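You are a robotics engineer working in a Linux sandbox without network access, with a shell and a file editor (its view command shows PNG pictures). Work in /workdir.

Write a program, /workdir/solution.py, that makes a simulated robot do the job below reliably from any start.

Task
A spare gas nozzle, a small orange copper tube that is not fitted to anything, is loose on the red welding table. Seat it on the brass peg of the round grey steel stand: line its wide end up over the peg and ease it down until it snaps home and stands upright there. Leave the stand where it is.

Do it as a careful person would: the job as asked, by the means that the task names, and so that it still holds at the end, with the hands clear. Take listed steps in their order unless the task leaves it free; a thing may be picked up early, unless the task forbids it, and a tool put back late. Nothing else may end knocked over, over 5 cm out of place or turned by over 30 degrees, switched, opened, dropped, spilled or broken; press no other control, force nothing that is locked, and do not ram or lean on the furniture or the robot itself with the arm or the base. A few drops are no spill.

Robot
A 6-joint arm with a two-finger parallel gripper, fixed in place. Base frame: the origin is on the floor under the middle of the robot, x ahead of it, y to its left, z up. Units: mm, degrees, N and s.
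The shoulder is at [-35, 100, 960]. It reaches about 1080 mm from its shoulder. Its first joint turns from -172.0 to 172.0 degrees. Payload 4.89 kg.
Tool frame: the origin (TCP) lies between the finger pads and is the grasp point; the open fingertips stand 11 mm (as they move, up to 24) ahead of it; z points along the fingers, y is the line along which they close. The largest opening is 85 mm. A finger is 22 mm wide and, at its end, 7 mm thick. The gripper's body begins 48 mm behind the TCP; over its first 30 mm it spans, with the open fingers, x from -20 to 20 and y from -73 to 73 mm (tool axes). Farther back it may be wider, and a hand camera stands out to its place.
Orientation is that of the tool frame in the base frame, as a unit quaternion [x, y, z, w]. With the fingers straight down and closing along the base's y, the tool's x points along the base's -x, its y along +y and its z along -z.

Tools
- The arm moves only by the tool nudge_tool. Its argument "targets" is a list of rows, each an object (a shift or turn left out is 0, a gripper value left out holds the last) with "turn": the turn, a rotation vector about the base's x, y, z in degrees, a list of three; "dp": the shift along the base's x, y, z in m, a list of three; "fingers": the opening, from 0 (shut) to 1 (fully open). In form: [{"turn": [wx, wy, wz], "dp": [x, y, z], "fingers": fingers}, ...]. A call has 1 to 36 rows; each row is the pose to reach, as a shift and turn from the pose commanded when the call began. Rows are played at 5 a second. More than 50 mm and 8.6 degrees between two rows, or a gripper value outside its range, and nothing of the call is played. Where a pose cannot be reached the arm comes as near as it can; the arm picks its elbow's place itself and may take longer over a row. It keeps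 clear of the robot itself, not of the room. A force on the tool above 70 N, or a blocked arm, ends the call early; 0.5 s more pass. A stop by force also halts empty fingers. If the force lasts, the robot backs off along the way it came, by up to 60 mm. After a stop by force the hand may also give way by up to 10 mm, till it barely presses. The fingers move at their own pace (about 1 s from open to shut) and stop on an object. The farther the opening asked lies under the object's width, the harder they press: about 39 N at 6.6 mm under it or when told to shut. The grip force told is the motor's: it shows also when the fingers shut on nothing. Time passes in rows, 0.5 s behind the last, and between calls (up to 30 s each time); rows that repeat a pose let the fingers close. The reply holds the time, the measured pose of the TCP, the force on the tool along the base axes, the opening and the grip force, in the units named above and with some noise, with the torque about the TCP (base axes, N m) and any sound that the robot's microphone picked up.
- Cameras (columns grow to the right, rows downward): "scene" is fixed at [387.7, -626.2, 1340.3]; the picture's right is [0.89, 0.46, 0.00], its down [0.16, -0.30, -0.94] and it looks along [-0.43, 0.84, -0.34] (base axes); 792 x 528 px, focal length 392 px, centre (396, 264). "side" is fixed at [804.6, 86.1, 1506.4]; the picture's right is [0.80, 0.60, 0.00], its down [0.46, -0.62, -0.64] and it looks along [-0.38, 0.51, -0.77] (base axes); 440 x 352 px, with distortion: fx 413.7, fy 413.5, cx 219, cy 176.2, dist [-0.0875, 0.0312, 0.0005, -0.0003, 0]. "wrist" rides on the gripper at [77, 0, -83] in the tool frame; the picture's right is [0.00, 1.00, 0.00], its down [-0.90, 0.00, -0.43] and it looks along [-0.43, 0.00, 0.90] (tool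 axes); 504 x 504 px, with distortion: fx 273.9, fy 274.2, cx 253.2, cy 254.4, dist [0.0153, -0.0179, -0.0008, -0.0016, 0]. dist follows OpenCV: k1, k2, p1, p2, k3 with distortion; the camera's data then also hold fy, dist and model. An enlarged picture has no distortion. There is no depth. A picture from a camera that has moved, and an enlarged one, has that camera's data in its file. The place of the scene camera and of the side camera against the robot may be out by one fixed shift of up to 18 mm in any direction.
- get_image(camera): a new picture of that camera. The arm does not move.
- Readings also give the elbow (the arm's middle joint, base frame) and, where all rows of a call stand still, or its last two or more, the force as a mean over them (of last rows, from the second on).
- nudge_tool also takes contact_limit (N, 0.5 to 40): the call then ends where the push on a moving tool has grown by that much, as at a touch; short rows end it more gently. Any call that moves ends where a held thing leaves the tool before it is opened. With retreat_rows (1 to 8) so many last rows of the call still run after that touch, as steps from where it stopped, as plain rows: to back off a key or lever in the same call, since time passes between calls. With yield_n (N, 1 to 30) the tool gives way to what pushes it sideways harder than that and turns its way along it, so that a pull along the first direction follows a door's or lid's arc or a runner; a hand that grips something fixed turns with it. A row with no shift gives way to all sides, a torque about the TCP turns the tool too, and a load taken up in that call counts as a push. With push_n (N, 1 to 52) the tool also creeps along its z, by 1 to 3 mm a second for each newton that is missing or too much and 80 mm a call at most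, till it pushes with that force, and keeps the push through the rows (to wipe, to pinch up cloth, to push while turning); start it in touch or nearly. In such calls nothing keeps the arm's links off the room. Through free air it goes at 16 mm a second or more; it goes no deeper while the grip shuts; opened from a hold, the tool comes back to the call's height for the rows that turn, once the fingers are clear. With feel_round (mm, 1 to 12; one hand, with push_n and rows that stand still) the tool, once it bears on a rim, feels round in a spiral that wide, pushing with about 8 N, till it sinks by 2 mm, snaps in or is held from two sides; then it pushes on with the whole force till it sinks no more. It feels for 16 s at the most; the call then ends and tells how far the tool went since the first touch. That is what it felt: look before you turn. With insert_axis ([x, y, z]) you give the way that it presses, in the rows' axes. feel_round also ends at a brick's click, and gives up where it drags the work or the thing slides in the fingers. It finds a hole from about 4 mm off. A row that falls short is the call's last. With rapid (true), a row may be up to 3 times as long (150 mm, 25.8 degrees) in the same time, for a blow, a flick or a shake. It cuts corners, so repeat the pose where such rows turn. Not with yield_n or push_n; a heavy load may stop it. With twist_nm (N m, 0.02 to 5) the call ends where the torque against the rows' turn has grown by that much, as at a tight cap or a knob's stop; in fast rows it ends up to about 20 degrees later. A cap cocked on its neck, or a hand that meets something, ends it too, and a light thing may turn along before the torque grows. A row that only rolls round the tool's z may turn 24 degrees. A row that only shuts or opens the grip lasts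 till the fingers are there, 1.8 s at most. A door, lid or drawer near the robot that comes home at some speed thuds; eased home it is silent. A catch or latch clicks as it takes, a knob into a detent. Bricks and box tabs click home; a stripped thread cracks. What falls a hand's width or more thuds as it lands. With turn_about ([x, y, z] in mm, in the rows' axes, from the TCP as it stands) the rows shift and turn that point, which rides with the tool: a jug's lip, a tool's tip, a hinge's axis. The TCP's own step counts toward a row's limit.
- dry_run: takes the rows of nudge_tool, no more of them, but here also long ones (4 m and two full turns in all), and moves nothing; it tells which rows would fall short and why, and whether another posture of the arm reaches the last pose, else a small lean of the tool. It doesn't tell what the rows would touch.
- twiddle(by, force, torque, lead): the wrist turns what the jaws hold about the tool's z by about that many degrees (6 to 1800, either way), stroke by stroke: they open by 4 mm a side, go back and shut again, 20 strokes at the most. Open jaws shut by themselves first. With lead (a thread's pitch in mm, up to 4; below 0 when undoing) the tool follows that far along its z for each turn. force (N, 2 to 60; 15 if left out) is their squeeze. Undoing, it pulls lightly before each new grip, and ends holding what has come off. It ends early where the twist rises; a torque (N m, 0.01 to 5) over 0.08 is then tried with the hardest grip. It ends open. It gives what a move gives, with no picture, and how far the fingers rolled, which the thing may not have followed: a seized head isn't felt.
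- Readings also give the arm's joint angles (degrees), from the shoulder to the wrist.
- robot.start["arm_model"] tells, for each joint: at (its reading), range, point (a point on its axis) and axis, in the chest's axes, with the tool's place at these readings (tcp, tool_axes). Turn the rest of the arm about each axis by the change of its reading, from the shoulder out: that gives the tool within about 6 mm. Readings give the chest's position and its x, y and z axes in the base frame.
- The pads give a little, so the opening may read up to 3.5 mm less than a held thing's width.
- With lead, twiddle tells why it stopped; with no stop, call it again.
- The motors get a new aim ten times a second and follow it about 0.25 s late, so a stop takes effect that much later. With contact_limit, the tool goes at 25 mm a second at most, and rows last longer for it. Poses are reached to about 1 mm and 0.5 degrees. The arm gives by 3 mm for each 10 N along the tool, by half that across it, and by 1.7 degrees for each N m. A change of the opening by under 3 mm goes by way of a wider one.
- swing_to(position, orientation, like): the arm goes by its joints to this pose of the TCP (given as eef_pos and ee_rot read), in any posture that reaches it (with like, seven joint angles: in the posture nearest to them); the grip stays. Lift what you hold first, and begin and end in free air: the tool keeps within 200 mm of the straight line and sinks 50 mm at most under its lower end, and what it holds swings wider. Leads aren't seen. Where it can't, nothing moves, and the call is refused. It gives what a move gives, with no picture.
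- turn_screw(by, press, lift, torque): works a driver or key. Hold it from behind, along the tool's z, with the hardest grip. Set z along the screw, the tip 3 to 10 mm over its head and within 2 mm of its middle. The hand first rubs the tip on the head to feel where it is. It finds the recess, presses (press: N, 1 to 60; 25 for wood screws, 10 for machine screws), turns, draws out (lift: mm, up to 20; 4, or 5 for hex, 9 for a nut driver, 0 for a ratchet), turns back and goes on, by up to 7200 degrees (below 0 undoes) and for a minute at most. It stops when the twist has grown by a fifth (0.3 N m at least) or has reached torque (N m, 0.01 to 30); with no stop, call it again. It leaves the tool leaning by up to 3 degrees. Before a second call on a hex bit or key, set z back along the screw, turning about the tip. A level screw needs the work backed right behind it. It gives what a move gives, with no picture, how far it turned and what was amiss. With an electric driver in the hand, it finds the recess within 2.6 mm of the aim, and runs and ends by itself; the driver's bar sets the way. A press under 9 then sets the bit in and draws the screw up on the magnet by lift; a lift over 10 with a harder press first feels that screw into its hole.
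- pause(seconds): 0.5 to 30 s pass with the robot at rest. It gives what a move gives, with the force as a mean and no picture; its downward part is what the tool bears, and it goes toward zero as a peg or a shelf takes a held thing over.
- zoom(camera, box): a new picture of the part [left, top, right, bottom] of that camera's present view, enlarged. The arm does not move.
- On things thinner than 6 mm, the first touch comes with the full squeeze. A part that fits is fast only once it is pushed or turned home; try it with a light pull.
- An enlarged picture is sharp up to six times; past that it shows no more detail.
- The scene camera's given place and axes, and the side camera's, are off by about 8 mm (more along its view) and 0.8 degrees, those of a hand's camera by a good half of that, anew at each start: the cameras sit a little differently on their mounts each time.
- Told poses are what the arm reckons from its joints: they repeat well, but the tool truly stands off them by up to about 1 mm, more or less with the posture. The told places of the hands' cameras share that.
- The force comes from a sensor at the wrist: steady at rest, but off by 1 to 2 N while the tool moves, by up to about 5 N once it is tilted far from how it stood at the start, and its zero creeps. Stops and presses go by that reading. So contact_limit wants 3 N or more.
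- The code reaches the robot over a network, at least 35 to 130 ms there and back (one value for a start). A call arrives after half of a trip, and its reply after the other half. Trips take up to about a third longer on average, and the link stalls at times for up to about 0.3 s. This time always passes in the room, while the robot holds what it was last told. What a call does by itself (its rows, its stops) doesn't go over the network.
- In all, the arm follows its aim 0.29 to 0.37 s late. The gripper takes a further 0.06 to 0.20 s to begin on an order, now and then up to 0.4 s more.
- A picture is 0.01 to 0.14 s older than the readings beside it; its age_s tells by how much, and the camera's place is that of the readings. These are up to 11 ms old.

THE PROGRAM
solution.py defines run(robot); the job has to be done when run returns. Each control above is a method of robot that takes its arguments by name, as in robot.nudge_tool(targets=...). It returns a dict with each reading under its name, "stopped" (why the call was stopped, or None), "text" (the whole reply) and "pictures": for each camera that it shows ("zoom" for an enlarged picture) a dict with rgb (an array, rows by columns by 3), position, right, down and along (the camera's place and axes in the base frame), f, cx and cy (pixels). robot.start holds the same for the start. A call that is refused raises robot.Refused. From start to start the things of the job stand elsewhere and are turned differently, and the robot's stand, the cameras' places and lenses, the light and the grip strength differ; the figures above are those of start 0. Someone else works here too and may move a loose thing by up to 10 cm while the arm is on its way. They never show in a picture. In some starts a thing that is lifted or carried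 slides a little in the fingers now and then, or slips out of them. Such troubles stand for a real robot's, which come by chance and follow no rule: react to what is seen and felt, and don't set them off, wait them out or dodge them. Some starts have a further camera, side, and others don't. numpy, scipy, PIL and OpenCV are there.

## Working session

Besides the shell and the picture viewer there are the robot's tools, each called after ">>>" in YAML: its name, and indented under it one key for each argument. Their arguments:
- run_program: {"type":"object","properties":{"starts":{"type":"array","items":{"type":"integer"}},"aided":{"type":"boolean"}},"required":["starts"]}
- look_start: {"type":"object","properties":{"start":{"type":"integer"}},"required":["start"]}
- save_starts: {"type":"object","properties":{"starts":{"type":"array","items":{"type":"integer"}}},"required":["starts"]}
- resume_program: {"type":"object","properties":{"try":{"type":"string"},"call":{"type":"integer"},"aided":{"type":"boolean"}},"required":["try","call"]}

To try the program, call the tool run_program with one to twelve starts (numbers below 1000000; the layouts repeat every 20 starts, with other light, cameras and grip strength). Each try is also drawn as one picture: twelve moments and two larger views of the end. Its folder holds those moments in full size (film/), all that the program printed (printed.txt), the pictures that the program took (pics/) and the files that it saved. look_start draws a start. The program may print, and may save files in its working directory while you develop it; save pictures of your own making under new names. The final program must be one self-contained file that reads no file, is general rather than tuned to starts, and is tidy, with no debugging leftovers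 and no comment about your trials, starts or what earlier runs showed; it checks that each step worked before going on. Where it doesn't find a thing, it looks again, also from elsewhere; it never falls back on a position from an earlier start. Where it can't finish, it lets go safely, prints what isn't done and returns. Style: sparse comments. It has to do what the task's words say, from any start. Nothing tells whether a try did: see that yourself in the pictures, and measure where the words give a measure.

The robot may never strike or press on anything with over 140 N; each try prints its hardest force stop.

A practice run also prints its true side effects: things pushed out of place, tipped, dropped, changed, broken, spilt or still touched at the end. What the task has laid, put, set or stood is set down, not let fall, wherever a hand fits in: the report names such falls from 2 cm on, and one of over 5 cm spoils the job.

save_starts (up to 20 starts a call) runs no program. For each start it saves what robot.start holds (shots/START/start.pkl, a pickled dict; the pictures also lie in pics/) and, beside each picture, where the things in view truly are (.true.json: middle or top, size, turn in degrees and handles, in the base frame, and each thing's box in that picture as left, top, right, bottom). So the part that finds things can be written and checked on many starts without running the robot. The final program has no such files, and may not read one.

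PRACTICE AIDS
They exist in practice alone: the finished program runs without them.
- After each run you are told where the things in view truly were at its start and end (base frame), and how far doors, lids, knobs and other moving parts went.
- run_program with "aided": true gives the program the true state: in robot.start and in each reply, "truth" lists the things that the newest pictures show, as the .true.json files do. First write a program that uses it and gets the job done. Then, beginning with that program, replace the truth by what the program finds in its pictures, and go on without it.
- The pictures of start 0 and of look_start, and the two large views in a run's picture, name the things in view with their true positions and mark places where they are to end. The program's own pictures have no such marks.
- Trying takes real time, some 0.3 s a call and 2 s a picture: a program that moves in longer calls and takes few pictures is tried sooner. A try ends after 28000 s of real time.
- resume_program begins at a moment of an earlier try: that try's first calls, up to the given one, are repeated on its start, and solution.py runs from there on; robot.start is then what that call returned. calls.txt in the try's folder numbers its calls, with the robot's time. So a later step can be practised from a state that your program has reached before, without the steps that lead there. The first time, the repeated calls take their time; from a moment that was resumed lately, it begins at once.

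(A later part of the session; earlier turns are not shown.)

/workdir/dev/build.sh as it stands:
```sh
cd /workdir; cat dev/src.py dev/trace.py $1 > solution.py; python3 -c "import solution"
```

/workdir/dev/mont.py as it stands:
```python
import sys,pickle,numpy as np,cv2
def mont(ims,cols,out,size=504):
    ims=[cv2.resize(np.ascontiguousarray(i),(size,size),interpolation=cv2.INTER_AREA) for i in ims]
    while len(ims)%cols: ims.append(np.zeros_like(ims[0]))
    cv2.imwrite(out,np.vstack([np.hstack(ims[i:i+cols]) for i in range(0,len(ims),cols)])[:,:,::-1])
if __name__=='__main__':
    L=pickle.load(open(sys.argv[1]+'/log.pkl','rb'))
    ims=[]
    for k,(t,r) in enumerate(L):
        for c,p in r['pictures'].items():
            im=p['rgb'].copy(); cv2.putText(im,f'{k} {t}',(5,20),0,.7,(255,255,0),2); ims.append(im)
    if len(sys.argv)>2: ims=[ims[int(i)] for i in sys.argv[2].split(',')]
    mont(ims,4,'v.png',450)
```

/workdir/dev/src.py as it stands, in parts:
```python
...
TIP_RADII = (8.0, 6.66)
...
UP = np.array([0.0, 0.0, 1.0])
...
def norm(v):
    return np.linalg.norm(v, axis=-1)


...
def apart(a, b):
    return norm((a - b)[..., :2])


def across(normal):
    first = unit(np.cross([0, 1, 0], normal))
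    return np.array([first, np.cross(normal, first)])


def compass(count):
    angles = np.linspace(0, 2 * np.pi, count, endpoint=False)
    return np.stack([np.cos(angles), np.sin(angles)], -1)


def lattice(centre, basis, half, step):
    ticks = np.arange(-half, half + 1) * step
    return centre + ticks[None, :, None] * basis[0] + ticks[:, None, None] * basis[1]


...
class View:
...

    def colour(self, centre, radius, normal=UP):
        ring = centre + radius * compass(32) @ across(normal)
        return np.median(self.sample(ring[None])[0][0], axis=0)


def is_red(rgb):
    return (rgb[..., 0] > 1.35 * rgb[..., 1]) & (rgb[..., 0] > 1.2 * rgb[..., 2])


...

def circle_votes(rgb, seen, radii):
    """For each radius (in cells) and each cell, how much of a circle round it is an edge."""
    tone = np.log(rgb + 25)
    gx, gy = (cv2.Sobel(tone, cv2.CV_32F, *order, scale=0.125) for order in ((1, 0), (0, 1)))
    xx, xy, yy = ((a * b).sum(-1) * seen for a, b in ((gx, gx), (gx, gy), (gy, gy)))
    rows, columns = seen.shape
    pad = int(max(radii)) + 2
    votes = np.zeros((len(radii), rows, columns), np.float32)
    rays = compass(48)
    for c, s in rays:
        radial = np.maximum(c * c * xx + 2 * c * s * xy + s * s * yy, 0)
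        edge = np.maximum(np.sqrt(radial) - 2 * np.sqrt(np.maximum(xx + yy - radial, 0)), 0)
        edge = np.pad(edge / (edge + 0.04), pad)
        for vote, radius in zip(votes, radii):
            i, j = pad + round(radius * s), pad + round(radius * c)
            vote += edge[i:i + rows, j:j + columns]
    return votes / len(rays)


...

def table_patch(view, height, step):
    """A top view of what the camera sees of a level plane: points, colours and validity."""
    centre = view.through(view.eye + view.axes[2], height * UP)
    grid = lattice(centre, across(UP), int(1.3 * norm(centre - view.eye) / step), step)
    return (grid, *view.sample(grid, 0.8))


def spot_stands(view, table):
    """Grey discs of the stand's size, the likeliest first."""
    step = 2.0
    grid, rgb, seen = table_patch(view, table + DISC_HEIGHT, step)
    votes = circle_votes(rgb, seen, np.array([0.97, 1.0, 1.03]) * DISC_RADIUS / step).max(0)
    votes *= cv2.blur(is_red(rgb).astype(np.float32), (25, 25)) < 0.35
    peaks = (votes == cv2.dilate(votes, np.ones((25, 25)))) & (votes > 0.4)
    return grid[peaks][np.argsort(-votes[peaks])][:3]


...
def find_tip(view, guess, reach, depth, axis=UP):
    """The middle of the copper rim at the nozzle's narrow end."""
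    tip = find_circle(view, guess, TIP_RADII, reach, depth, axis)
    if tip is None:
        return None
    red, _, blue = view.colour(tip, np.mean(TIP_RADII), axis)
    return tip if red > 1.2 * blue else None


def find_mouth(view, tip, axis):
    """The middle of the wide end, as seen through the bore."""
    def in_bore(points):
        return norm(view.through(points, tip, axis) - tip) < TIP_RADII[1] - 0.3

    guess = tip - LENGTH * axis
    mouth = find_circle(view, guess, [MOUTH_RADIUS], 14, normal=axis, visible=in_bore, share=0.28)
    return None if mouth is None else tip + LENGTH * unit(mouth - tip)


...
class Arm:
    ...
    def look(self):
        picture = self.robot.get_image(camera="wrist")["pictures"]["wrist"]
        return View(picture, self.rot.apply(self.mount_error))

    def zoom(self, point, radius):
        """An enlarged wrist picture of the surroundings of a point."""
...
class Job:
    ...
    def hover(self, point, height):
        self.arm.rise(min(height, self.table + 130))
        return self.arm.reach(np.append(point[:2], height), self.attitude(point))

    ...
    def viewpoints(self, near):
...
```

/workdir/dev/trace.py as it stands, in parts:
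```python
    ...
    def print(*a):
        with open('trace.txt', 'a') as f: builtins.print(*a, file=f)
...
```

>>> run_program:
  starts: [40,41,42,43,44,45,46,47,48,49]

```text
start 40: the program ran to its end; ended at 102 s after 77 calls; force stops 0; side effects: none; picture: runs/008_start40/film.png
truly, at the start (base frame, mm): nozzle stand middle [648.0, 496.0, 777.0], turned -4.0 degrees
truly, at the end (base frame, mm): nozzle stand middle [648.0, 497.0, 777.0], turned -4.0 degrees; new gas nozzle middle [648.0, 497.0, 808.0], turned -48.0 degrees
The nozzle is seated on the peg.

start 41: the program ran to its end; ended at 74 s after 50 calls; force stops 0; side effects: none; picture: runs/008_start41/film.png
truly, at the start (base frame, mm): nozzle stand middle [631.0, 564.0, 777.0], turned -88.0 degrees
truly, at the end (base frame, mm): nozzle stand middle [631.0, 564.0, 777.0], turned -88.0 degrees; new gas nozzle middle [631.0, 564.0, 808.0], turned -39.0 degrees
The nozzle is seated on the peg.

start 42: the program ran to its end; ended at 57 s after 41 calls; force stops 0; side effects: none; picture: runs/008_start42/film.png
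truly, at the start (base frame, mm): nozzle stand middle [634.0, 499.0, 777.0], turned -179.0 degrees
truly, at the end (base frame, mm): nozzle stand middle [634.0, 499.0, 777.0], turned -179.0 degrees; new gas nozzle middle [634.0, 499.0, 808.0], turned -40.0 degrees
The nozzle is seated on the peg.

start 43: the program ran to its end; ended at 132 s after 79 calls; force stops 0; side effects: none; picture: runs/008_start43/film.png
truly, at the start (base frame, mm): nozzle stand middle [716.0, 538.0, 777.0], turned -61.0 degrees; thin test plate middle [530.0, 675.0, 769.0], turned -50.0 degrees; thick test plate middle [531.0, 668.0, 762.0], turned -42.0 degrees; welded test plate middle [546.0, 681.0, 774.0], turned -7.0 degrees; steel base plate middle [430.0, 726.0, 754.0], turned -45.0 degrees
truly, at the end (base frame, mm): nozzle stand middle [716.0, 538.0, 777.0], turned -61.0 degrees; new gas nozzle middle [716.0, 539.0, 808.0], turned -19.0 degrees; welded test plate middle [546.0, 681.0, 774.0], turned -7.0 degrees; thin test plate middle [530.0, 675.0, 769.0], turned -50.0 degrees; thick test plate middle [531.0, 668.0, 762.0], turned -42.0 degrees; steel base plate middle [430.0, 726.0, 754.0], turned -45.0 degrees
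truly, parts that move: torch trigger slides from 0 (shut) to 5 (open) mm: -0 at the start, -0 to -0 on the way, -0 at the end
The nozzle is seated on the peg.

start 44: the program ran to its end; ended at 51 s after 37 calls; force stops 0; side effects: nozzle stand/cap tipped; picture: runs/008_start44/film.png
truly, at the start (base frame, mm): nozzle stand middle [467.0, 588.0, 777.0], turned 146.0 degrees
truly, at the end (base frame, mm): nozzle stand middle [467.0, 588.0, 777.0], turned 146.0 degrees; new gas nozzle middle [537.0, 552.0, 760.0], turned -66.0 degrees; thick test plate middle [531.0, 1022.0, 762.0], turned -42.0 degrees
Not done, the nozzle is not seated: lost

start 45: the program ran to its end; ended at 54 s after 39 calls; force stops 0; side effects: none; picture: runs/008_start45/film.png
truly, at the start (base frame, mm): nozzle stand middle [595.0, 672.0, 777.0], turned 5.0 degrees; new gas nozzle middle [742.0, 530.0, 785.0], turned -45.0 degrees
truly, at the end (base frame, mm): nozzle stand middle [595.0, 672.0, 777.0], turned 5.0 degrees; new gas nozzle middle [595.0, 672.0, 808.0], turned -32.0 degrees; thick test plate middle [531.0, 1022.0, 762.0], turned -42.0 degrees; thin test plate middle [530.0, 1028.0, 769.0], turned -50.0 degrees; welded test plate middle [547.0, 1035.0, 774.0], turned -7.0 degrees
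The nozzle is seated on the peg.

start 46: the program ran to its end; ended at 65 s after 46 calls; force stops 0; side effects: none; picture: runs/008_start46/film.png
truly, at the start (base frame, mm): nozzle stand middle [794.0, 672.0, 777.0], turned 153.0 degrees
truly, at the end (base frame, mm): nozzle stand middle [794.0, 672.0, 777.0], turned 153.0 degrees; new gas nozzle middle [794.0, 672.0, 808.0], turned -36.0 degrees; welded test plate middle [547.0, 964.0, 774.0], turned -7.0 degrees; thick test plate middle [531.0, 951.0, 762.0], turned -42.0 degrees
The nozzle is seated on the peg.

start 47: the program ran to its end; ended at 65 s after 47 calls; force stops 0; side effects: none; picture: runs/008_start47/film.png
truly, at the start (base frame, mm): nozzle stand middle [436.0, 818.0, 777.0], turned -63.0 degrees
truly, at the end (base frame, mm): nozzle stand middle [436.0, 818.0, 777.0], turned -63.0 degrees; new gas nozzle middle [436.0, 818.0, 808.0], turned -22.0 degrees; thin test plate middle [495.0, 1064.0, 769.0], turned -50.0 degrees; thick test plate middle [495.0, 1057.0, 762.0], turned -42.0 degrees; welded test plate middle [511.0, 1070.0, 774.0], turned -7.0 degrees; steel base plate middle [394.0, 1115.0, 754.0], turned -45.0 degrees; tacked steel tee middle [374.0, 1184.0, 786.0], turned -45.0 degrees
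The nozzle is seated on the peg.

start 48: the program ran to its end; ended at 59 s after 45 calls; force stops 0; side effects: none; picture: runs/008_start48/film.png
truly, at the start (base frame, mm): nozzle stand middle [697.0, 474.0, 777.0], turned -122.0 degrees
truly, at the end (base frame, mm): nozzle stand middle [697.0, 474.0, 777.0], turned -122.0 degrees; new gas nozzle middle [697.0, 474.0, 808.0], turned -47.0 degrees
The nozzle is seated on the peg.

start 49: the program ran to its end; ended at 67 s after 50 calls; force stops 0; side effects: none; picture: runs/008_start49/film.png
truly, at the start (base frame, mm): nozzle stand middle [711.0, 682.0, 777.0], turned 139.0 degrees
truly, at the end (base frame, mm): nozzle stand middle [711.0, 682.0, 777.0], turned 139.0 degrees; new gas nozzle middle [711.0, 682.0, 808.0], turned -47.0 degrees; welded test plate middle [547.0, 1035.0, 774.0], turned -7.0 degrees
The nozzle is seated on the peg.
```

```bash
cd /workdir; for s in 40 43 44; do echo == $s; cut -c1-170 runs/008_start$s/trace.txt; done; grep -h -E "^(seated|press|enter)" runs/008_*/trace.txt | cut -c1-80 | sort | head -40
```

```text
== 40
spot_stands->[] 
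spot_stands->[[656.  495.7 773. ]] 
calibrate->True (array([648.7, 494.8, 772.7]), array([-8. ,  0.5,  6.7]), np.float64(41.8))
spot_nozzles->[[746.5 529.4 784.7]] 
sight_tip->None 
spot_nozzles->[[739.7 525.1 784.7]] 
sight_tip->[743.2 528.2 799. ] 
sight_tip->None 
grasp->False (55.1, 0.0, 'None')
spot_nozzles->[[745.5 529.  784.7]] 
sight_tip->None 
spot_nozzles->[[739.3 525.9 784.7]] 
sight_tip->[743.2 528.1 800.2] 
sight_tip->None 
grasp->False (55.1, 0.1, 'None')
spot_nozzles->[[744.8 528.7 784.7]] 
sight_tip->None 
spot_nozzles->[[739.1 525.9 784.7]] 
sight_tip->[743.2 528.4 798.2] 
sight_tip->[743.  528.6 797.3] 
sight_tip->[743.  528.7 808.2] 
grasp->True (20.4, 25.8, '[[ 16.9   0.6 -17.7] [-29.9   0.6  34.4]]')
sight_held->view ('[[ 24.4   1.6 -26.3] [-22.5   1.5  25.7]]', 'mouth', array([743.6, 528.1, 834. ]), 'tilt', 0.2)
sight_held->view ('[[ 24.3   1.4 -26.1] [-22.7   1.5  25.8]]', 'mouth', array([649.2, 494.8, 823.9]), 'tilt', 0.2)
find_peg->[648.5 494.9 803.7] 
sight_held->view ('[[ 23.9   1.3 -26.2] [-22.9   1.4  25.9]]', 'mouth', array([648.7, 494. , 807.8]), 'tilt', 0.2)
find_peg->[648.5 494.5 803.7] 
sight_held->view ('[[ 24.1   1.6 -26.1] [-22.6   1.8  26. ]]', 'mouth', array([648.9, 494.2, 808.7]), 'tilt', 0.2)
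find_peg->[648.6 494.7 803.7] 
sight_held->view ('[[ 24.2   1.  -26.3] [-22.5   1.2  25.8]]', 'mouth', array([648. , 495.1, 808.6]), 'tilt', 0.2)
find_peg->[648.3 494.7 803.7] 
line_up->True 
enter->True (np.float64(9.1), [0.2, 0.7, 1.6])
  ! 92.2 [647.1 495.5 806.7] 20.4 STOP ['heard: snap']
press->None (np.float64(31.3), 'snap', [1.4, 1.9, 2.7])
sight_tip->[648.4 494.9 842.2] 
seated->True [-0.1 -0.  69.7]
== 43
spot_stands->[[711.2 535.1 773. ]] 
calibrate->True (array([714.8, 538.1, 773. ]), array([ 3.9,  0. , -1. ]), np.float64(44.3))
spot_nozzles->[] 
spot_nozzles->[[327.9 905.3 785. ]] 
sight_tip->None 
spot_nozzles->[[331.  919.7 785. ] [ 259.4 1020.5  785. ]] 
sight_tip->None 
sight_tip->None 
spot_nozzles->[[324.3 914.6 785. ]] 
sight_tip->None 
spot_nozzles->[[739.9 176.8 785. ]] 
sight_tip->None 
spot_nozzles->[] 
spot_nozzles->[[ 274.5 1026.4  785. ] [325.6 907.8 785. ]] 
sight_tip->None 
sight_tip->None 
spot_nozzles->[[ 239.6 1026.7  785. ]] 
sight_tip->None 
spot_nozzles->[[330.1 919.9 785. ] [ 269.2 1022.3  785. ]] 
sight_tip->None 
sight_tip->None 
spot_nozzles->[[740.4 177.3 785. ]] 
sight_tip->[741.  177.1 819. ] 
sight_tip->[741.  177.2 819.7] 
sight_tip->[741.1 177.2 819.7] 
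grasp->True (19.6, 37.7, '[[ 16.9   0.1 -17.5] [-32.1   0.5  32.5]]')
sight_held->view ('[[ 17.2  -0.7 -18.2] [-31.7  -0.4  32. ]]', 'mouth', array([740.6, 177.8, 824. ]), 'tilt', 0.1)
sight_held->view ('[[ 17.   -1.3 -17.7] [-31.9  -1.   32.4]]', 'mouth', array([715.4, 538.6, 823.6]), 'tilt', 0.7)
find_peg->[714.5 538.3 804. ] 
sight_held->view ('[[ 17.3  -1.  -17.4] [-31.6  -0.7  32.7]]', 'mouth', array([714.5, 538.3, 808.8]), 'tilt', 0.6)
find_peg->[714.8 538.  804. ] 
line_up->True 
enter->True (np.float64(10.1), [-0.2, 0.1, 0.5])
  ! 123.0 [715.  537.4 818.8] 19.6 STOP ['heard: snap']
press->None (np.float64(30.6), 'snap', [0.7, 1.8, 1.7])
sight_tip->[714.4 538.1 843.1] 
seated->True [-0.6 -0.1 70.1]
== 44
spot_stands->[[467.3 589.2 773. ]] 
calibrate->True (array([466. , 589.7, 773.7]), array([ 3.3, -0.9, -3.4]), np.float64(43.3))
spot_nozzles->[] 
spot_nozzles->[] 
spot_nozzles->[[719.5 527.6 785.7]] 
sight_tip->None 
spot_nozzles->[] 
spot_nozzles->[[745.5 532.5 785.7]] 
sight_tip->[741.9 531.7 820.2] 
sight_tip->[741.5 531.7 820.5] 
sight_tip->[741.  531.4 820.5] 
grasp->True (20.5, 32.0, '[[ 16.9   0.1 -18.1] [-31.1   0.   32.9]]')
sight_held->view ('[[ 17.1  -1.9 -18.5] [-30.6  -0.9  32.8]]', 'mouth', array([740.5, 532.3, 825.2]), 'tilt', 0.9)
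  ! 51.0 [523.6 587.2 867.9] 0.0 STOP ['stopped in row 15: the held thing left the tool; the commanded pose is now the measured one']
sight_held->None ('[[ 17.1  -1.9 -18.5] [-30.6  -0.9  32.8]]', 'mouth', array([523. , 587.8, 823.1]), 'tilt', 1.1)
line_up->False 
enter->True (np.float64(10.1), [-0.2, 0.1, 0.5])
enter->True (np.float64(10.2), [0.2, 1.3, -1.1])
enter->True (np.float64(9.1), [0.2, 0.7, 1.6])
enter->True (np.float64(9.2), [1.3, -0.7, -0.9])
enter->True (np.float64(9.4), [-1.5, 0.0, -0.1])
enter->True (np.float64(9.4), [0.9, 2.5, -1.6])
enter->True (np.float64(9.4), [2.2, -0.1, -0.7])
enter->True (np.float64(9.5), [-1.2, -0.9, -0.8])
enter->True (np.float64(9.8), [2.6, -0.2, 0.2])
press->None (np.float64(30.4), 'snap', [2.4, 0.4, 0.2])
press->None (np.float64(30.5), 'snap', [-1.0, 0.4, 1.8])
press->None (np.float64(30.6), 'snap', [-1.1, -0.2, 0.3])
press->None (np.float64(30.6), 'snap', [0.7, 1.8, 1.7])
press->None (np.float64(30.6), 'snap', [2.2, -0.8, 1.4])
press->None (np.float64(30.7), 'snap', [0.7, -1.1, 0.9])
press->None (np.float64(30.7), 'snap', [1.8, 3.4, -1.0])
press->None (np.float64(30.8), 'snap', [0.1, 0.4, 0.8])
press->None (np.float64(31.3), 'snap', [1.4, 1.9, 2.7])
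seated->True [ 0.  -0.5 70. ]
seated->True [-0.   0.4 69.8]
seated->True [-0.1  0.6 69.7]
seated->True [-0.1 -0.  69.7]
seated->True [-0.1 -0.5 69.9]
seated->True [-0.2  0.4 70.1]
seated->True [-0.6  0.1 70.3]
seated->True [-0.6 -0.1 70.1]
seated->True [-1.  -0.7 70.7]
```

View /workdir/runs/008_start44/film.png

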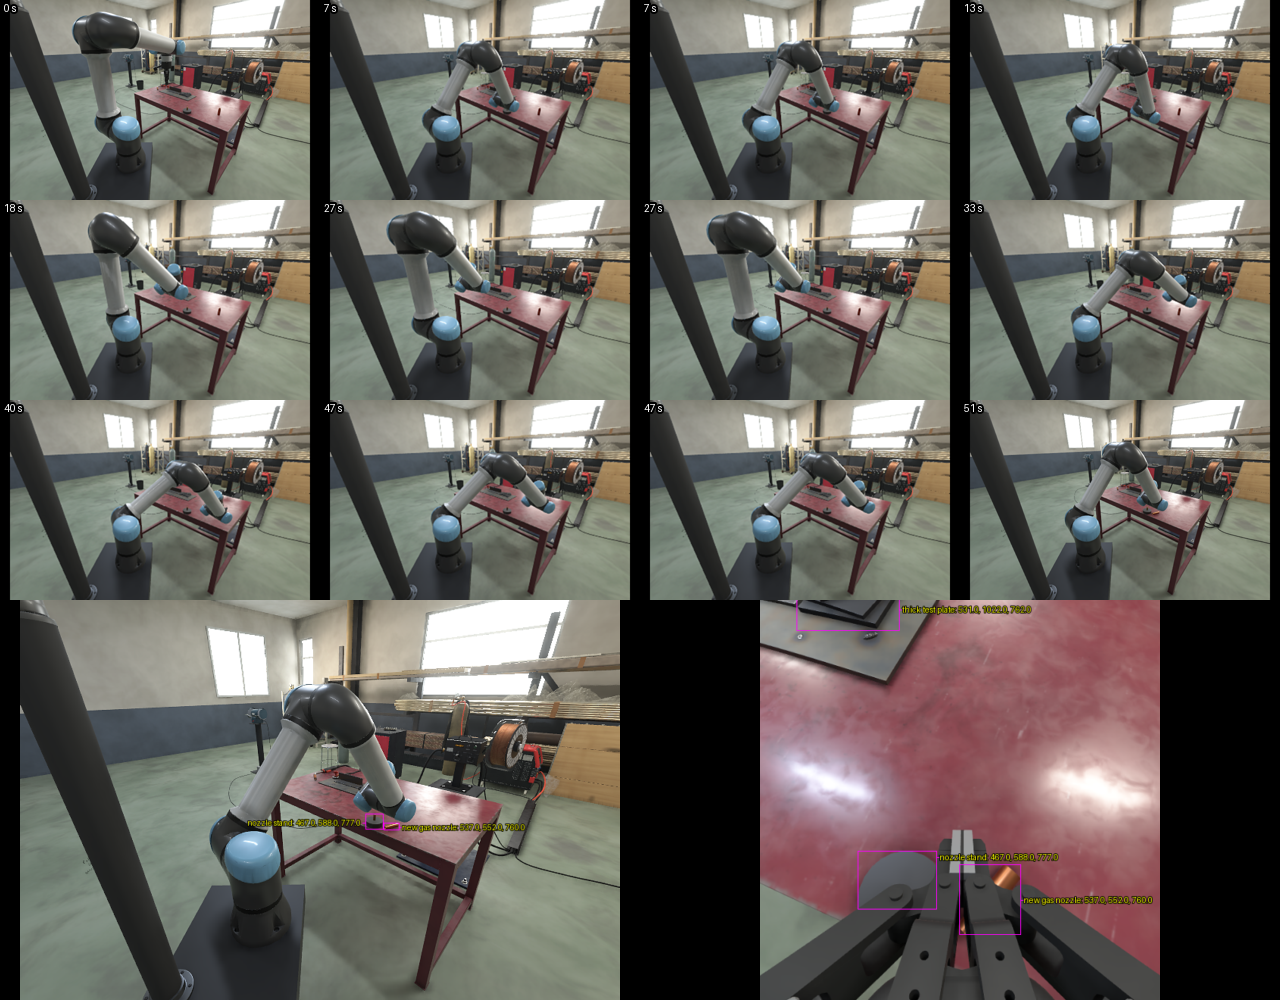

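```bash
cd /workdir; cat > dev/pics.py <<'EOF'
import sys,glob,json,cv2,numpy as np,os
sys.path.insert(0,'/workdir/dev')
from mont import mont
def load(f):
    d=json.load(open(f[:-4]+'.json')); d['rgb']=cv2.imread(f)[:,:,::-1].copy(); return d
def files(run,kind='zoom'): return sorted(glob.glob(f'/workdir/runs/{run}/pics/*_{kind}.png'))
if __name__=='__main__':
    ims=[]
    for a in sys.argv[3:]:
        run,kind,idx=a.split(':'); F=files(run,kind)
        for i in (range(len(F)) if idx=='all' else map(int,idx.split(','))):
            im=load(F[i])['rgb']; cv2.putText(im,f'{run[-4:]} {i}',(5,30),0,1,(255,255,0),2); ims.append(im)
    mont(ims,int(sys.argv[1]),'/workdir/v.png',int(sys.argv[2]))
EOF
python3 dev/pics.py 4 380 008_start40:zoom:4,5,6,13,14 008_start44:zoom:4,5 008_start43:zoom:9
```

```text
(no output)
```

View /workdir/v.png

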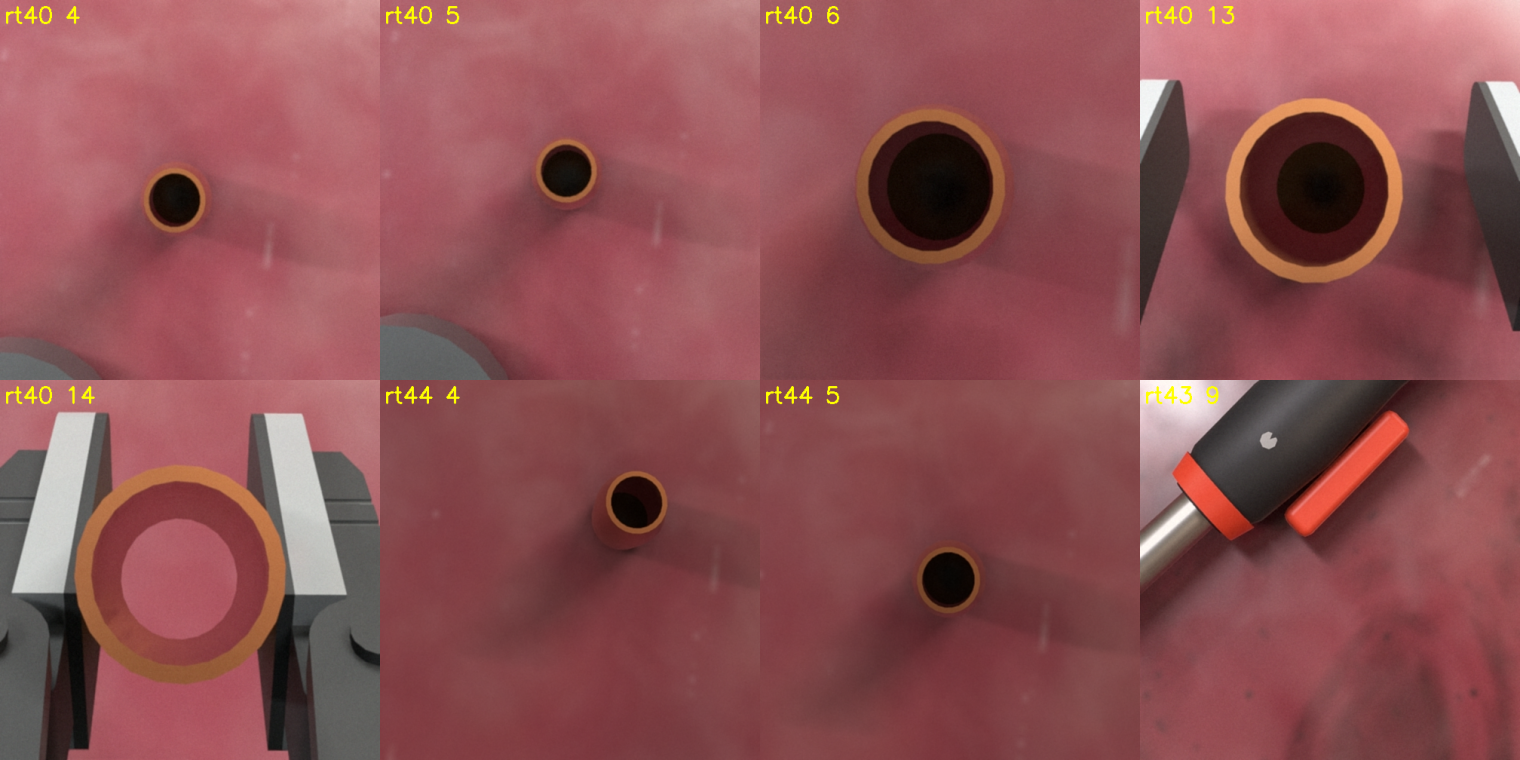

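```bash
cd /workdir; tail -3 runs/008_start44/calls.txt; cat > dev/x_lying.py <<'EOF'
def run(robot):
    import pickle
    st = pickle.load(open('/workdir/shots/4/start.pkl', 'rb')) if False else None
    print(list(robot.start), list(robot.start['pictures']))
    s = dict(robot.start)
    r = robot.nudge_tool(targets=[dict(fingers=1.0)] * 2)
    s.update(r); s['pictures'] = robot.get_image(camera='wrist')['pictures']
    robot.start = s
    job = Job(robot); arm = job.arm; arm.mount_error = np.array([3.3, -0.9, -3.4])
    N = np.array([537., 552, 760])
    for p in list(job.viewpoints(N))[:2]:
        job.hover(p, p[2]); arm.look(); arm.zoom(N, 65)
    job.hover(N, 900); arm.zoom(N, 60)
    job.hover(N, 840); arm.zoom(N, 50)
    r = robot.dry_run(targets=[dict(dp=[0.1, 0, 0])]); print(r)
    r = robot.dry_run(targets=[dict(dp=[0.1, 0, 0]), dict(dp=[0.6, 0, 0])]); print(r)
EOF
sh dev/build.sh dev/x_lying.py
```

```text
35 51.0 s nudge_tool
36 51.1 s zoom
37 51.1 s get_image
```

>>> resume_program:
  try: "008_start44"
  call: 35
  aided: true

```text
start 44: the program ran to its end; ended at 63 s after 15 calls; force stops 0; side effects: nozzle stand/cap tipped; picture: runs/009_start44/film.png
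truly, at the start (base frame, mm): nozzle stand middle [467.0, 588.0, 777.0], turned 146.0 degrees
truly, at the end (base frame, mm): nozzle stand middle [467.0, 588.0, 777.0], turned 146.0 degrees; new gas nozzle middle [537.0, 552.0, 760.0], turned -66.0 degrees
['stopped', 'text', 'clock', 'eef_pos', 'ee_rot', 'wrist_force', 'wrist_torque', 'gripper_width', 'grip_force', 'joint angles', 'elbow', "joints allow a turn about the tool's z of", 'chest position', 'chest axes', 'stopped in row 15', 'truth', 'pictures', 'arm_model'] []
{'stopped': None, 'text': 'every row is in reach', 'every row is in reach': '', 'truth': [{'name': 'nozzle stand', 'centre': [467.0, 588.0, 777.0], 'size': [80.0, 80.0, 54.0], 'yaw': 146.0, 'tilt': 0, 'foot_top_z': [750.0, 804.0]}, {'name': 'new gas nozzle', 'centre': [537.0, 552.0, 760.0], 'size': [21.0, 20.0, 70.0], 'yaw': -66.0, 'tilt': 90, 'foot_top_z': [750.0, 770.0]}], 'pictures': {}}
{'stopped': None, 'text': 'would fall short: row 2 (row 2: joint 3 at its end (1 is at the shoulder); short by 187.0 mm and 0.0 degrees; no clear posture reaches the last pose from here)', 'would fall short': 'row 2 (row 2: joint 3 at its end (1 is at the shoulder); short by 187.0 mm and 0.0 degrees; no clear posture reaches the last pose from here)', 'truth': [{'name': 'nozzle stand', 'centre': [467.0, 588.0, 777.0], 'size': [80.0, 80.0, 54.0], 'yaw': 146.0, 'tilt': 0, 'foot_top_z': [750.0, 804.0]}, {'name': 'new gas nozzle', 'centre': [537.0, 552.0, 760.0], 'size': [21.0, 20.0, 70.0], 'yaw': -66.0, 'tilt': 90, 'foot_top_z': [750.0, 770.0]}], 'pictures': {}}
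```

```bash
cd /workdir; python3 dev/pics.py 3 480 009_start44:wrist:-2,-1 009_start44:zoom:-4,-3,-2,-1
```

```text
(no output)
```

View /workdir/v.png

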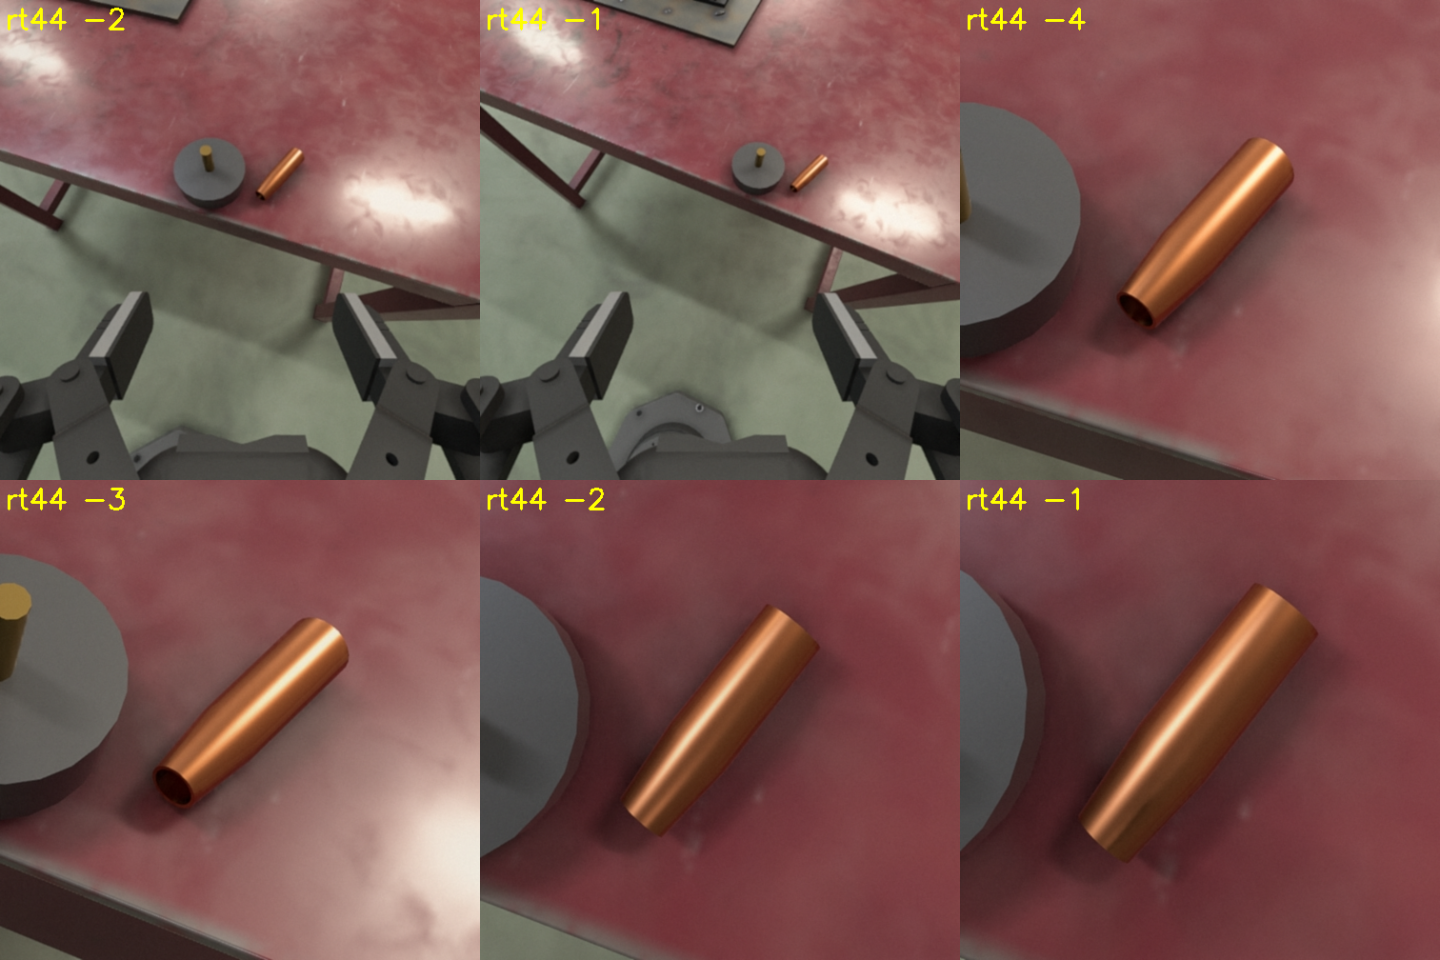

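```bash
cd /workdir; python3 - <<'EOF'
s=open('dev/src.py').read()
a=s.index('def circle_votes'); b=s.index('def table_patch')
s=s[:a]+'''def glow(rgb):
    """High on lit copper; low on the table, on steel, in glare and in shade."""
    return rgb @ np.float32([1.0, 2.0, -2.5])


def circle_votes(rgb, seen, radii, signs):
    """For each radius (in cells) and each cell, how much of a circle round it is an edge."""
    def slopes(image):
        return (cv2.Sobel(image, cv2.CV_32F, *order, scale=0.125) for order in ((1, 0), (0, 1)))

    gx, gy = slopes(np.log(rgb + 25))
    glow_x, glow_y = slopes(glow(rgb))
    xx, xy, yy = ((a * b).sum(-1) * seen for a, b in ((gx, gx), (gx, gy), (gy, gy)))
    rows, columns = seen.shape
    pad = int(max(radii)) + 2
    votes = np.zeros((len(radii), rows, columns), np.float32)
    rays = compass(48)
    for c, s in rays:
        radial = np.maximum(c * c * xx + 2 * c * s * xy + s * s * yy, 0)
        edge = np.maximum(np.sqrt(radial) - 2 * np.sqrt(np.maximum(xx + yy - radial, 0)), 0)
        edge /= edge + 0.04
        edges = {sign: np.pad(edge * (sign * (c * glow_x + s * glow_y) >= 0), pad) for sign in set(signs)}
        for vote, radius, sign in zip(votes, radii, signs):
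            i, j = pad + round(radius * s), pad + round(radius * c)
            vote += edges[sign][i:i + rows, j:j + columns]
    return votes / len(rays)


def find_circle(view, guess, radii, reach, depth=0.0, normal=UP, signs=(0,), visible=None, share=0.6):
    """The centre of concentric circles of known radii, or None if less than `share` of them shows.

    It is sought within `reach` of the guess in their plane and within `depth` along the line of sight.
    `signs` tells for each whether the glow rises (1) or falls (-1) outward, or may do either (0).
    """
    def sample(points, blur):
        rgb, seen = view.sample(points, blur)
        return rgb, (seen & visible(points) if visible else seen)

    basis = across(normal)
    pixel = view.pixel(guess)
    step = max(pixel, max(radii) / 45, reach / 120)
    spread = depth / norm(guess - view.eye)
    scales = 1 + np.linspace(-spread, spread, 2 * int(np.ceil(1.5 * spread * max(radii) / step)) + 1)
    half = int((reach + max(radii) * scales[-1]) / step) + 4
    grid = lattice(guess, basis, half, step)
    votes = circle_votes(*sample(grid, max(1.0, 0.9 * step / pixel)),
                         np.outer(scales, radii).ravel() / step, np.tile(signs, len(scales)))
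    votes = votes.reshape(len(scales), len(radii), *grid.shape[:2]).prod(1) * (norm(grid - guess) <= reach)
    k, i, j = np.unravel_index(votes.argmax(), votes.shape)
    fit = np.array([(j - half) * step, (i - half) * step, scales[k]])

    rays, sizes, signs = np.tile(compass(96), (len(radii), 1)), np.repeat(radii, 96), np.repeat(signs, 96)
    tolerance = 0.5 * pixel + 0.006 * max(radii)
    for width in (3 * step, 2 * step):
        ticks = np.linspace(-width, width, 41)
        flat = fit[:2] + rays[:, None] * (sizes[:, None] * fit[2] + ticks)[..., None]
        rgb, seen = sample(guess + flat @ basis, 1.0)
        slope = norm(np.gradient(rgb / (rgb.mean(1, keepdims=True) + 25), ticks / pixel, axis=1))
        slope *= signs[:, None] * np.gradient(glow(rgb), axis=1) >= 0
        peak = slope.argmax(1)
        good = seen.all(1) & (peak > 1) & (peak < len(ticks) - 2) & (slope.max(1) > 0.02)
        if good.mean() < share:
            return None
        edges = flat[np.arange(len(peak)), peak][good]

        def miss(x):
            return np.append(norm(edges - x[:2]) - sizes[good] * x[2], 0 if depth else 1e3 * (x[2] - 1))

        fit = least_squares(miss, fit, loss="cauchy", f_scale=tolerance).x
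    if np.sum(np.abs(miss(fit)) < 2 * tolerance) < share * len(sizes):
        return None
    return view.eye + (guess + fit[:2] @ basis - view.eye) / fit[2]


'''+s[b:]
s=s.replace("DISC_RADIUS / step).max(0)","DISC_RADIUS / step, (0, 0, 0)).max(0)")
a=s.index('    tip = find_circle(view, guess, TIP_RADII'); b=s.index('def find_mouth')
s=s[:a]+"    return find_circle(view, guess, TIP_RADII, reach, depth, axis, signs=(-1, 1))\n\n\n"+s[b:]
a=s.index('    def colour('); b=s.index('def is_red')
s=s[:a].rstrip()+"\n\n\n"+s[b:]
open('dev/src.py','w').write(s)
EOF
cat > dev/t_tip.py <<'EOF'
import sys,re,time; sys.path.insert(0,'dev')
from src import *
from pics import load,files
np.set_printoptions(precision=1,suppress=True,linewidth=200)
N={0:(742,531),1:(778,566),2:(813,530),3:(742,177),4:(742,530),5:(742,530),6:(742,460),7:(707,566),8:(742,530),9:(742,530)}
rng=np.random.default_rng(0)
for s in range(40,50):
    run=f'008_start{s}'; o=[]
    t=open(f'runs/{run}/trace.txt').read()
    e=np.array(re.findall(r'calibrate->True \(array\(\[.*?\]\), array\(\[(.*?)\]',t)[0].split(','),float)
    for f in files(run)[4:]:
        p=load(f); ax=np.array([p['right'],p['down'],p['along']])
        z=0.9*ax[2]-0.43*ax[1]; R=np.array([np.cross(ax[0],z),ax[0],z]).T
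        v=View(p,R@e); T=np.r_[N[s-40],820.]
        if apart(v.eye,T)<35 and v.eye[2]>900 and not 970<v.eye[2]<1000 or (apart(v.eye,T)<35 and v.focal[0]<1300):
            t0=time.time()
            r=[find_tip(v,T+np.r_[rng.uniform(-5,5,2),dz],30,30) for dz in (15,-5)]
            o.append(f'{v.eye[2]:.0f}:'+'/'.join('None' if x is None else f'{x[2]:.1f}' for x in r))
    print(s,*o,round(time.time()-t0,1))
EOF
python3 dev/t_tip.py
```

```text
40 1013:818.5/818.6 1013:818.6/818.7 933:819.3/819.3 1012:818.5/818.4 1013:818.6/818.6 934:819.2/819.2 1013:818.3/818.2 1012:818.5/818.6 933:819.5/819.6 875:819.2/819.2 971:None/None 0.7
41 1023:819.8/819.9 925:820.1/820.2 1024:819.5/819.5 964:820.1/820.0 908:819.9/819.9 1.0
42 1024:820.2/820.3 964:820.3/820.3 908:820.1/820.1 1.1
43 1027:819.5/819.5 1026:819.1/819.1 968:819.7/819.6 911:819.7/819.7 1.0
44 1028:820.4/820.4 1029:820.2/820.0 969:820.5/820.5 913:820.5/820.5 1.0
45 1017:819.8/819.9 959:819.6/819.6 902:819.4/819.4 975:None/None 0.6
46 1030:818.8/818.8 915:819.1/819.1 1.0
47 1030:819.9/819.8 915:820.2/820.2 1.0
48 1022:819.6/819.7 1022:820.2/820.2 964:820.3/820.3 906:820.4/820.4 981:None/None 0.6
49 1027:819.6/819.5 1026:819.5/819.5 968:820.0/820.0 911:819.9/819.9 1.0
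```

```bash
cd /workdir; sh dev/build.sh
```

```text
(no output)
```

>>> run_program:
  starts: [50,51,52,53,54,55,56,57,58,59,60,61]

```text
start 50: the program ran to its end; ended at 63 s after 45 calls; force stops 0; side effects: none; picture: runs/010_start50/film.png
truly, at the start (base frame, mm): nozzle stand middle [793.0, 433.0, 777.0], turned -10.0 degrees; new gas nozzle middle [742.0, 177.0, 785.0], turned -45.0 degrees
truly, at the end (base frame, mm): nozzle stand middle [793.0, 433.0, 777.0], turned -10.0 degrees; new gas nozzle middle [793.0, 433.0, 808.0], turned -28.0 degrees; welded test plate middle [546.0, 681.0, 774.0], turned -7.0 degrees; thick test plate middle [531.0, 668.0, 762.0], turned -42.0 degrees; thin test plate middle [530.0, 675.0, 769.0], turned -50.0 degrees
The nozzle is seated on the peg.

start 51: the program ran to its end; ended at 58 s after 39 calls; force stops 0; side effects: none; picture: runs/010_start51/film.png
truly, at the start (base frame, mm): nozzle stand middle [641.0, 583.0, 777.0], turned -144.0 degrees
truly, at the end (base frame, mm): nozzle stand middle [642.0, 584.0, 777.0], turned -144.0 degrees; new gas nozzle middle [642.0, 584.0, 808.0], turned -35.0 degrees
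The nozzle is seated on the peg.

start 52: the program ran to its end; ended at 63 s after 41 calls; force stops 0; side effects: none; picture: runs/010_start52/film.png
truly, at the start (base frame, mm): nozzle stand middle [610.0, 691.0, 777.0], turned 146.0 degrees
truly, at the end (base frame, mm): nozzle stand middle [610.0, 691.0, 777.0], turned 146.0 degrees; new gas nozzle middle [610.0, 691.0, 808.0], turned -31.0 degrees; thick test plate middle [531.0, 1022.0, 762.0], turned -42.0 degrees; welded test plate middle [546.0, 1035.0, 774.0], turned -7.0 degrees; thin test plate middle [530.0, 1028.0, 769.0], turned -50.0 degrees
The nozzle is seated on the peg.

start 53: the program ran to its end; ended at 55 s after 40 calls; force stops 0; side effects: none; picture: runs/010_start53/film.png
truly, at the start (base frame, mm): nozzle stand middle [845.0, 640.0, 777.0], turned 142.0 degrees
truly, at the end (base frame, mm): nozzle stand middle [845.0, 640.0, 777.0], turned 142.0 degrees; new gas nozzle middle [845.0, 640.0, 808.0], turned -40.0 degrees
The nozzle is seated on the peg.

start 54: the program ran to its end; ended at 32 s after 25 calls; force stops 0; side effects: none; picture: runs/010_start54/film.png
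truly, at the start (base frame, mm): nozzle stand middle [633.0, 504.0, 777.0], turned 10.0 degrees; new gas nozzle middle [742.0, 460.0, 785.0], turned -45.0 degrees
truly, at the end (base frame, mm): nozzle stand middle [633.0, 504.0, 777.0], turned 10.0 degrees; new gas nozzle middle [743.0, 458.0, 785.0], turned -62.0 degrees
Not done, the nozzle is not seated: lost

start 55: the program ran to its end; ended at 56 s after 37 calls; force stops 0; side effects: none; picture: runs/010_start55/film.png
truly, at the start (base frame, mm): nozzle stand middle [581.0, 542.0, 777.0], turned 156.0 degrees
truly, at the end (base frame, mm): nozzle stand middle [581.0, 542.0, 777.0], turned 155.0 degrees; new gas nozzle middle [581.0, 542.0, 808.0], turned -34.0 degrees
The nozzle is seated on the peg.

start 56: the program ran to its end; ended at 37 s after 29 calls; force stops 0; side effects: none; picture: runs/010_start56/film.png
truly, at the start (base frame, mm): nozzle stand middle [645.0, 641.0, 777.0], turned 52.0 degrees
truly, at the end (base frame, mm): nozzle stand middle [645.0, 641.0, 777.0], turned 52.0 degrees; new gas nozzle middle [603.0, 468.0, 785.0], turned -45.0 degrees
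Not done, the nozzle is not seated: lost

start 57: the program ran to its end; ended at 55 s after 39 calls; force stops 0; side effects: none; picture: runs/010_start57/film.png
truly, at the start (base frame, mm): nozzle stand middle [723.0, 624.0, 777.0], turned 127.0 degrees
truly, at the end (base frame, mm): nozzle stand middle [723.0, 624.0, 777.0], turned 127.0 degrees; new gas nozzle middle [723.0, 624.0, 808.0], turned -44.0 degrees
The nozzle is seated on the peg.

start 58: the program ran to its end; ended at 61 s after 42 calls; force stops 0; side effects: none; picture: runs/010_start58/film.png
truly, at the start (base frame, mm): nozzle stand middle [538.0, 548.0, 777.0], turned -111.0 degrees; new gas nozzle middle [742.0, 530.0, 785.0], turned -45.0 degrees
truly, at the end (base frame, mm): nozzle stand middle [538.0, 548.0, 777.0], turned -111.0 degrees; new gas nozzle middle [538.0, 548.0, 808.0], turned -34.0 degrees
The nozzle is seated on the peg.

start 59: the program ran to its end; ended at 61 s after 43 calls; force stops 0; side effects: none; picture: runs/010_start59/film.png
truly, at the start (base frame, mm): nozzle stand middle [512.0, 509.0, 777.0], turned 50.0 degrees
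truly, at the end (base frame, mm): nozzle stand middle [512.0, 509.0, 777.0], turned 50.0 degrees; new gas nozzle middle [512.0, 509.0, 808.0], turned -35.0 degrees
The nozzle is seated on the peg.

start 60: the program ran to its end; ended at 61 s after 41 calls; force stops 0; side effects: none; picture: runs/010_start60/film.png
truly, at the start (base frame, mm): nozzle stand middle [648.0, 496.0, 777.0], turned -4.0 degrees
truly, at the end (base frame, mm): nozzle stand middle [648.0, 496.0, 777.0], turned -4.0 degrees; new gas nozzle middle [648.0, 496.0, 808.0], turned -44.0 degrees
The nozzle is seated on the peg.

start 61: the program ran to its end; ended at 56 s after 40 calls; force stops 0; side effects: none; picture: runs/010_start61/film.png
truly, at the start (base frame, mm): nozzle stand middle [631.0, 564.0, 777.0], turned -88.0 degrees
truly, at the end (base frame, mm): nozzle stand middle [631.0, 564.0, 777.0], turned -88.0 degrees; new gas nozzle middle [631.0, 564.0, 808.0], turned -42.0 degrees
The nozzle is seated on the peg.
```

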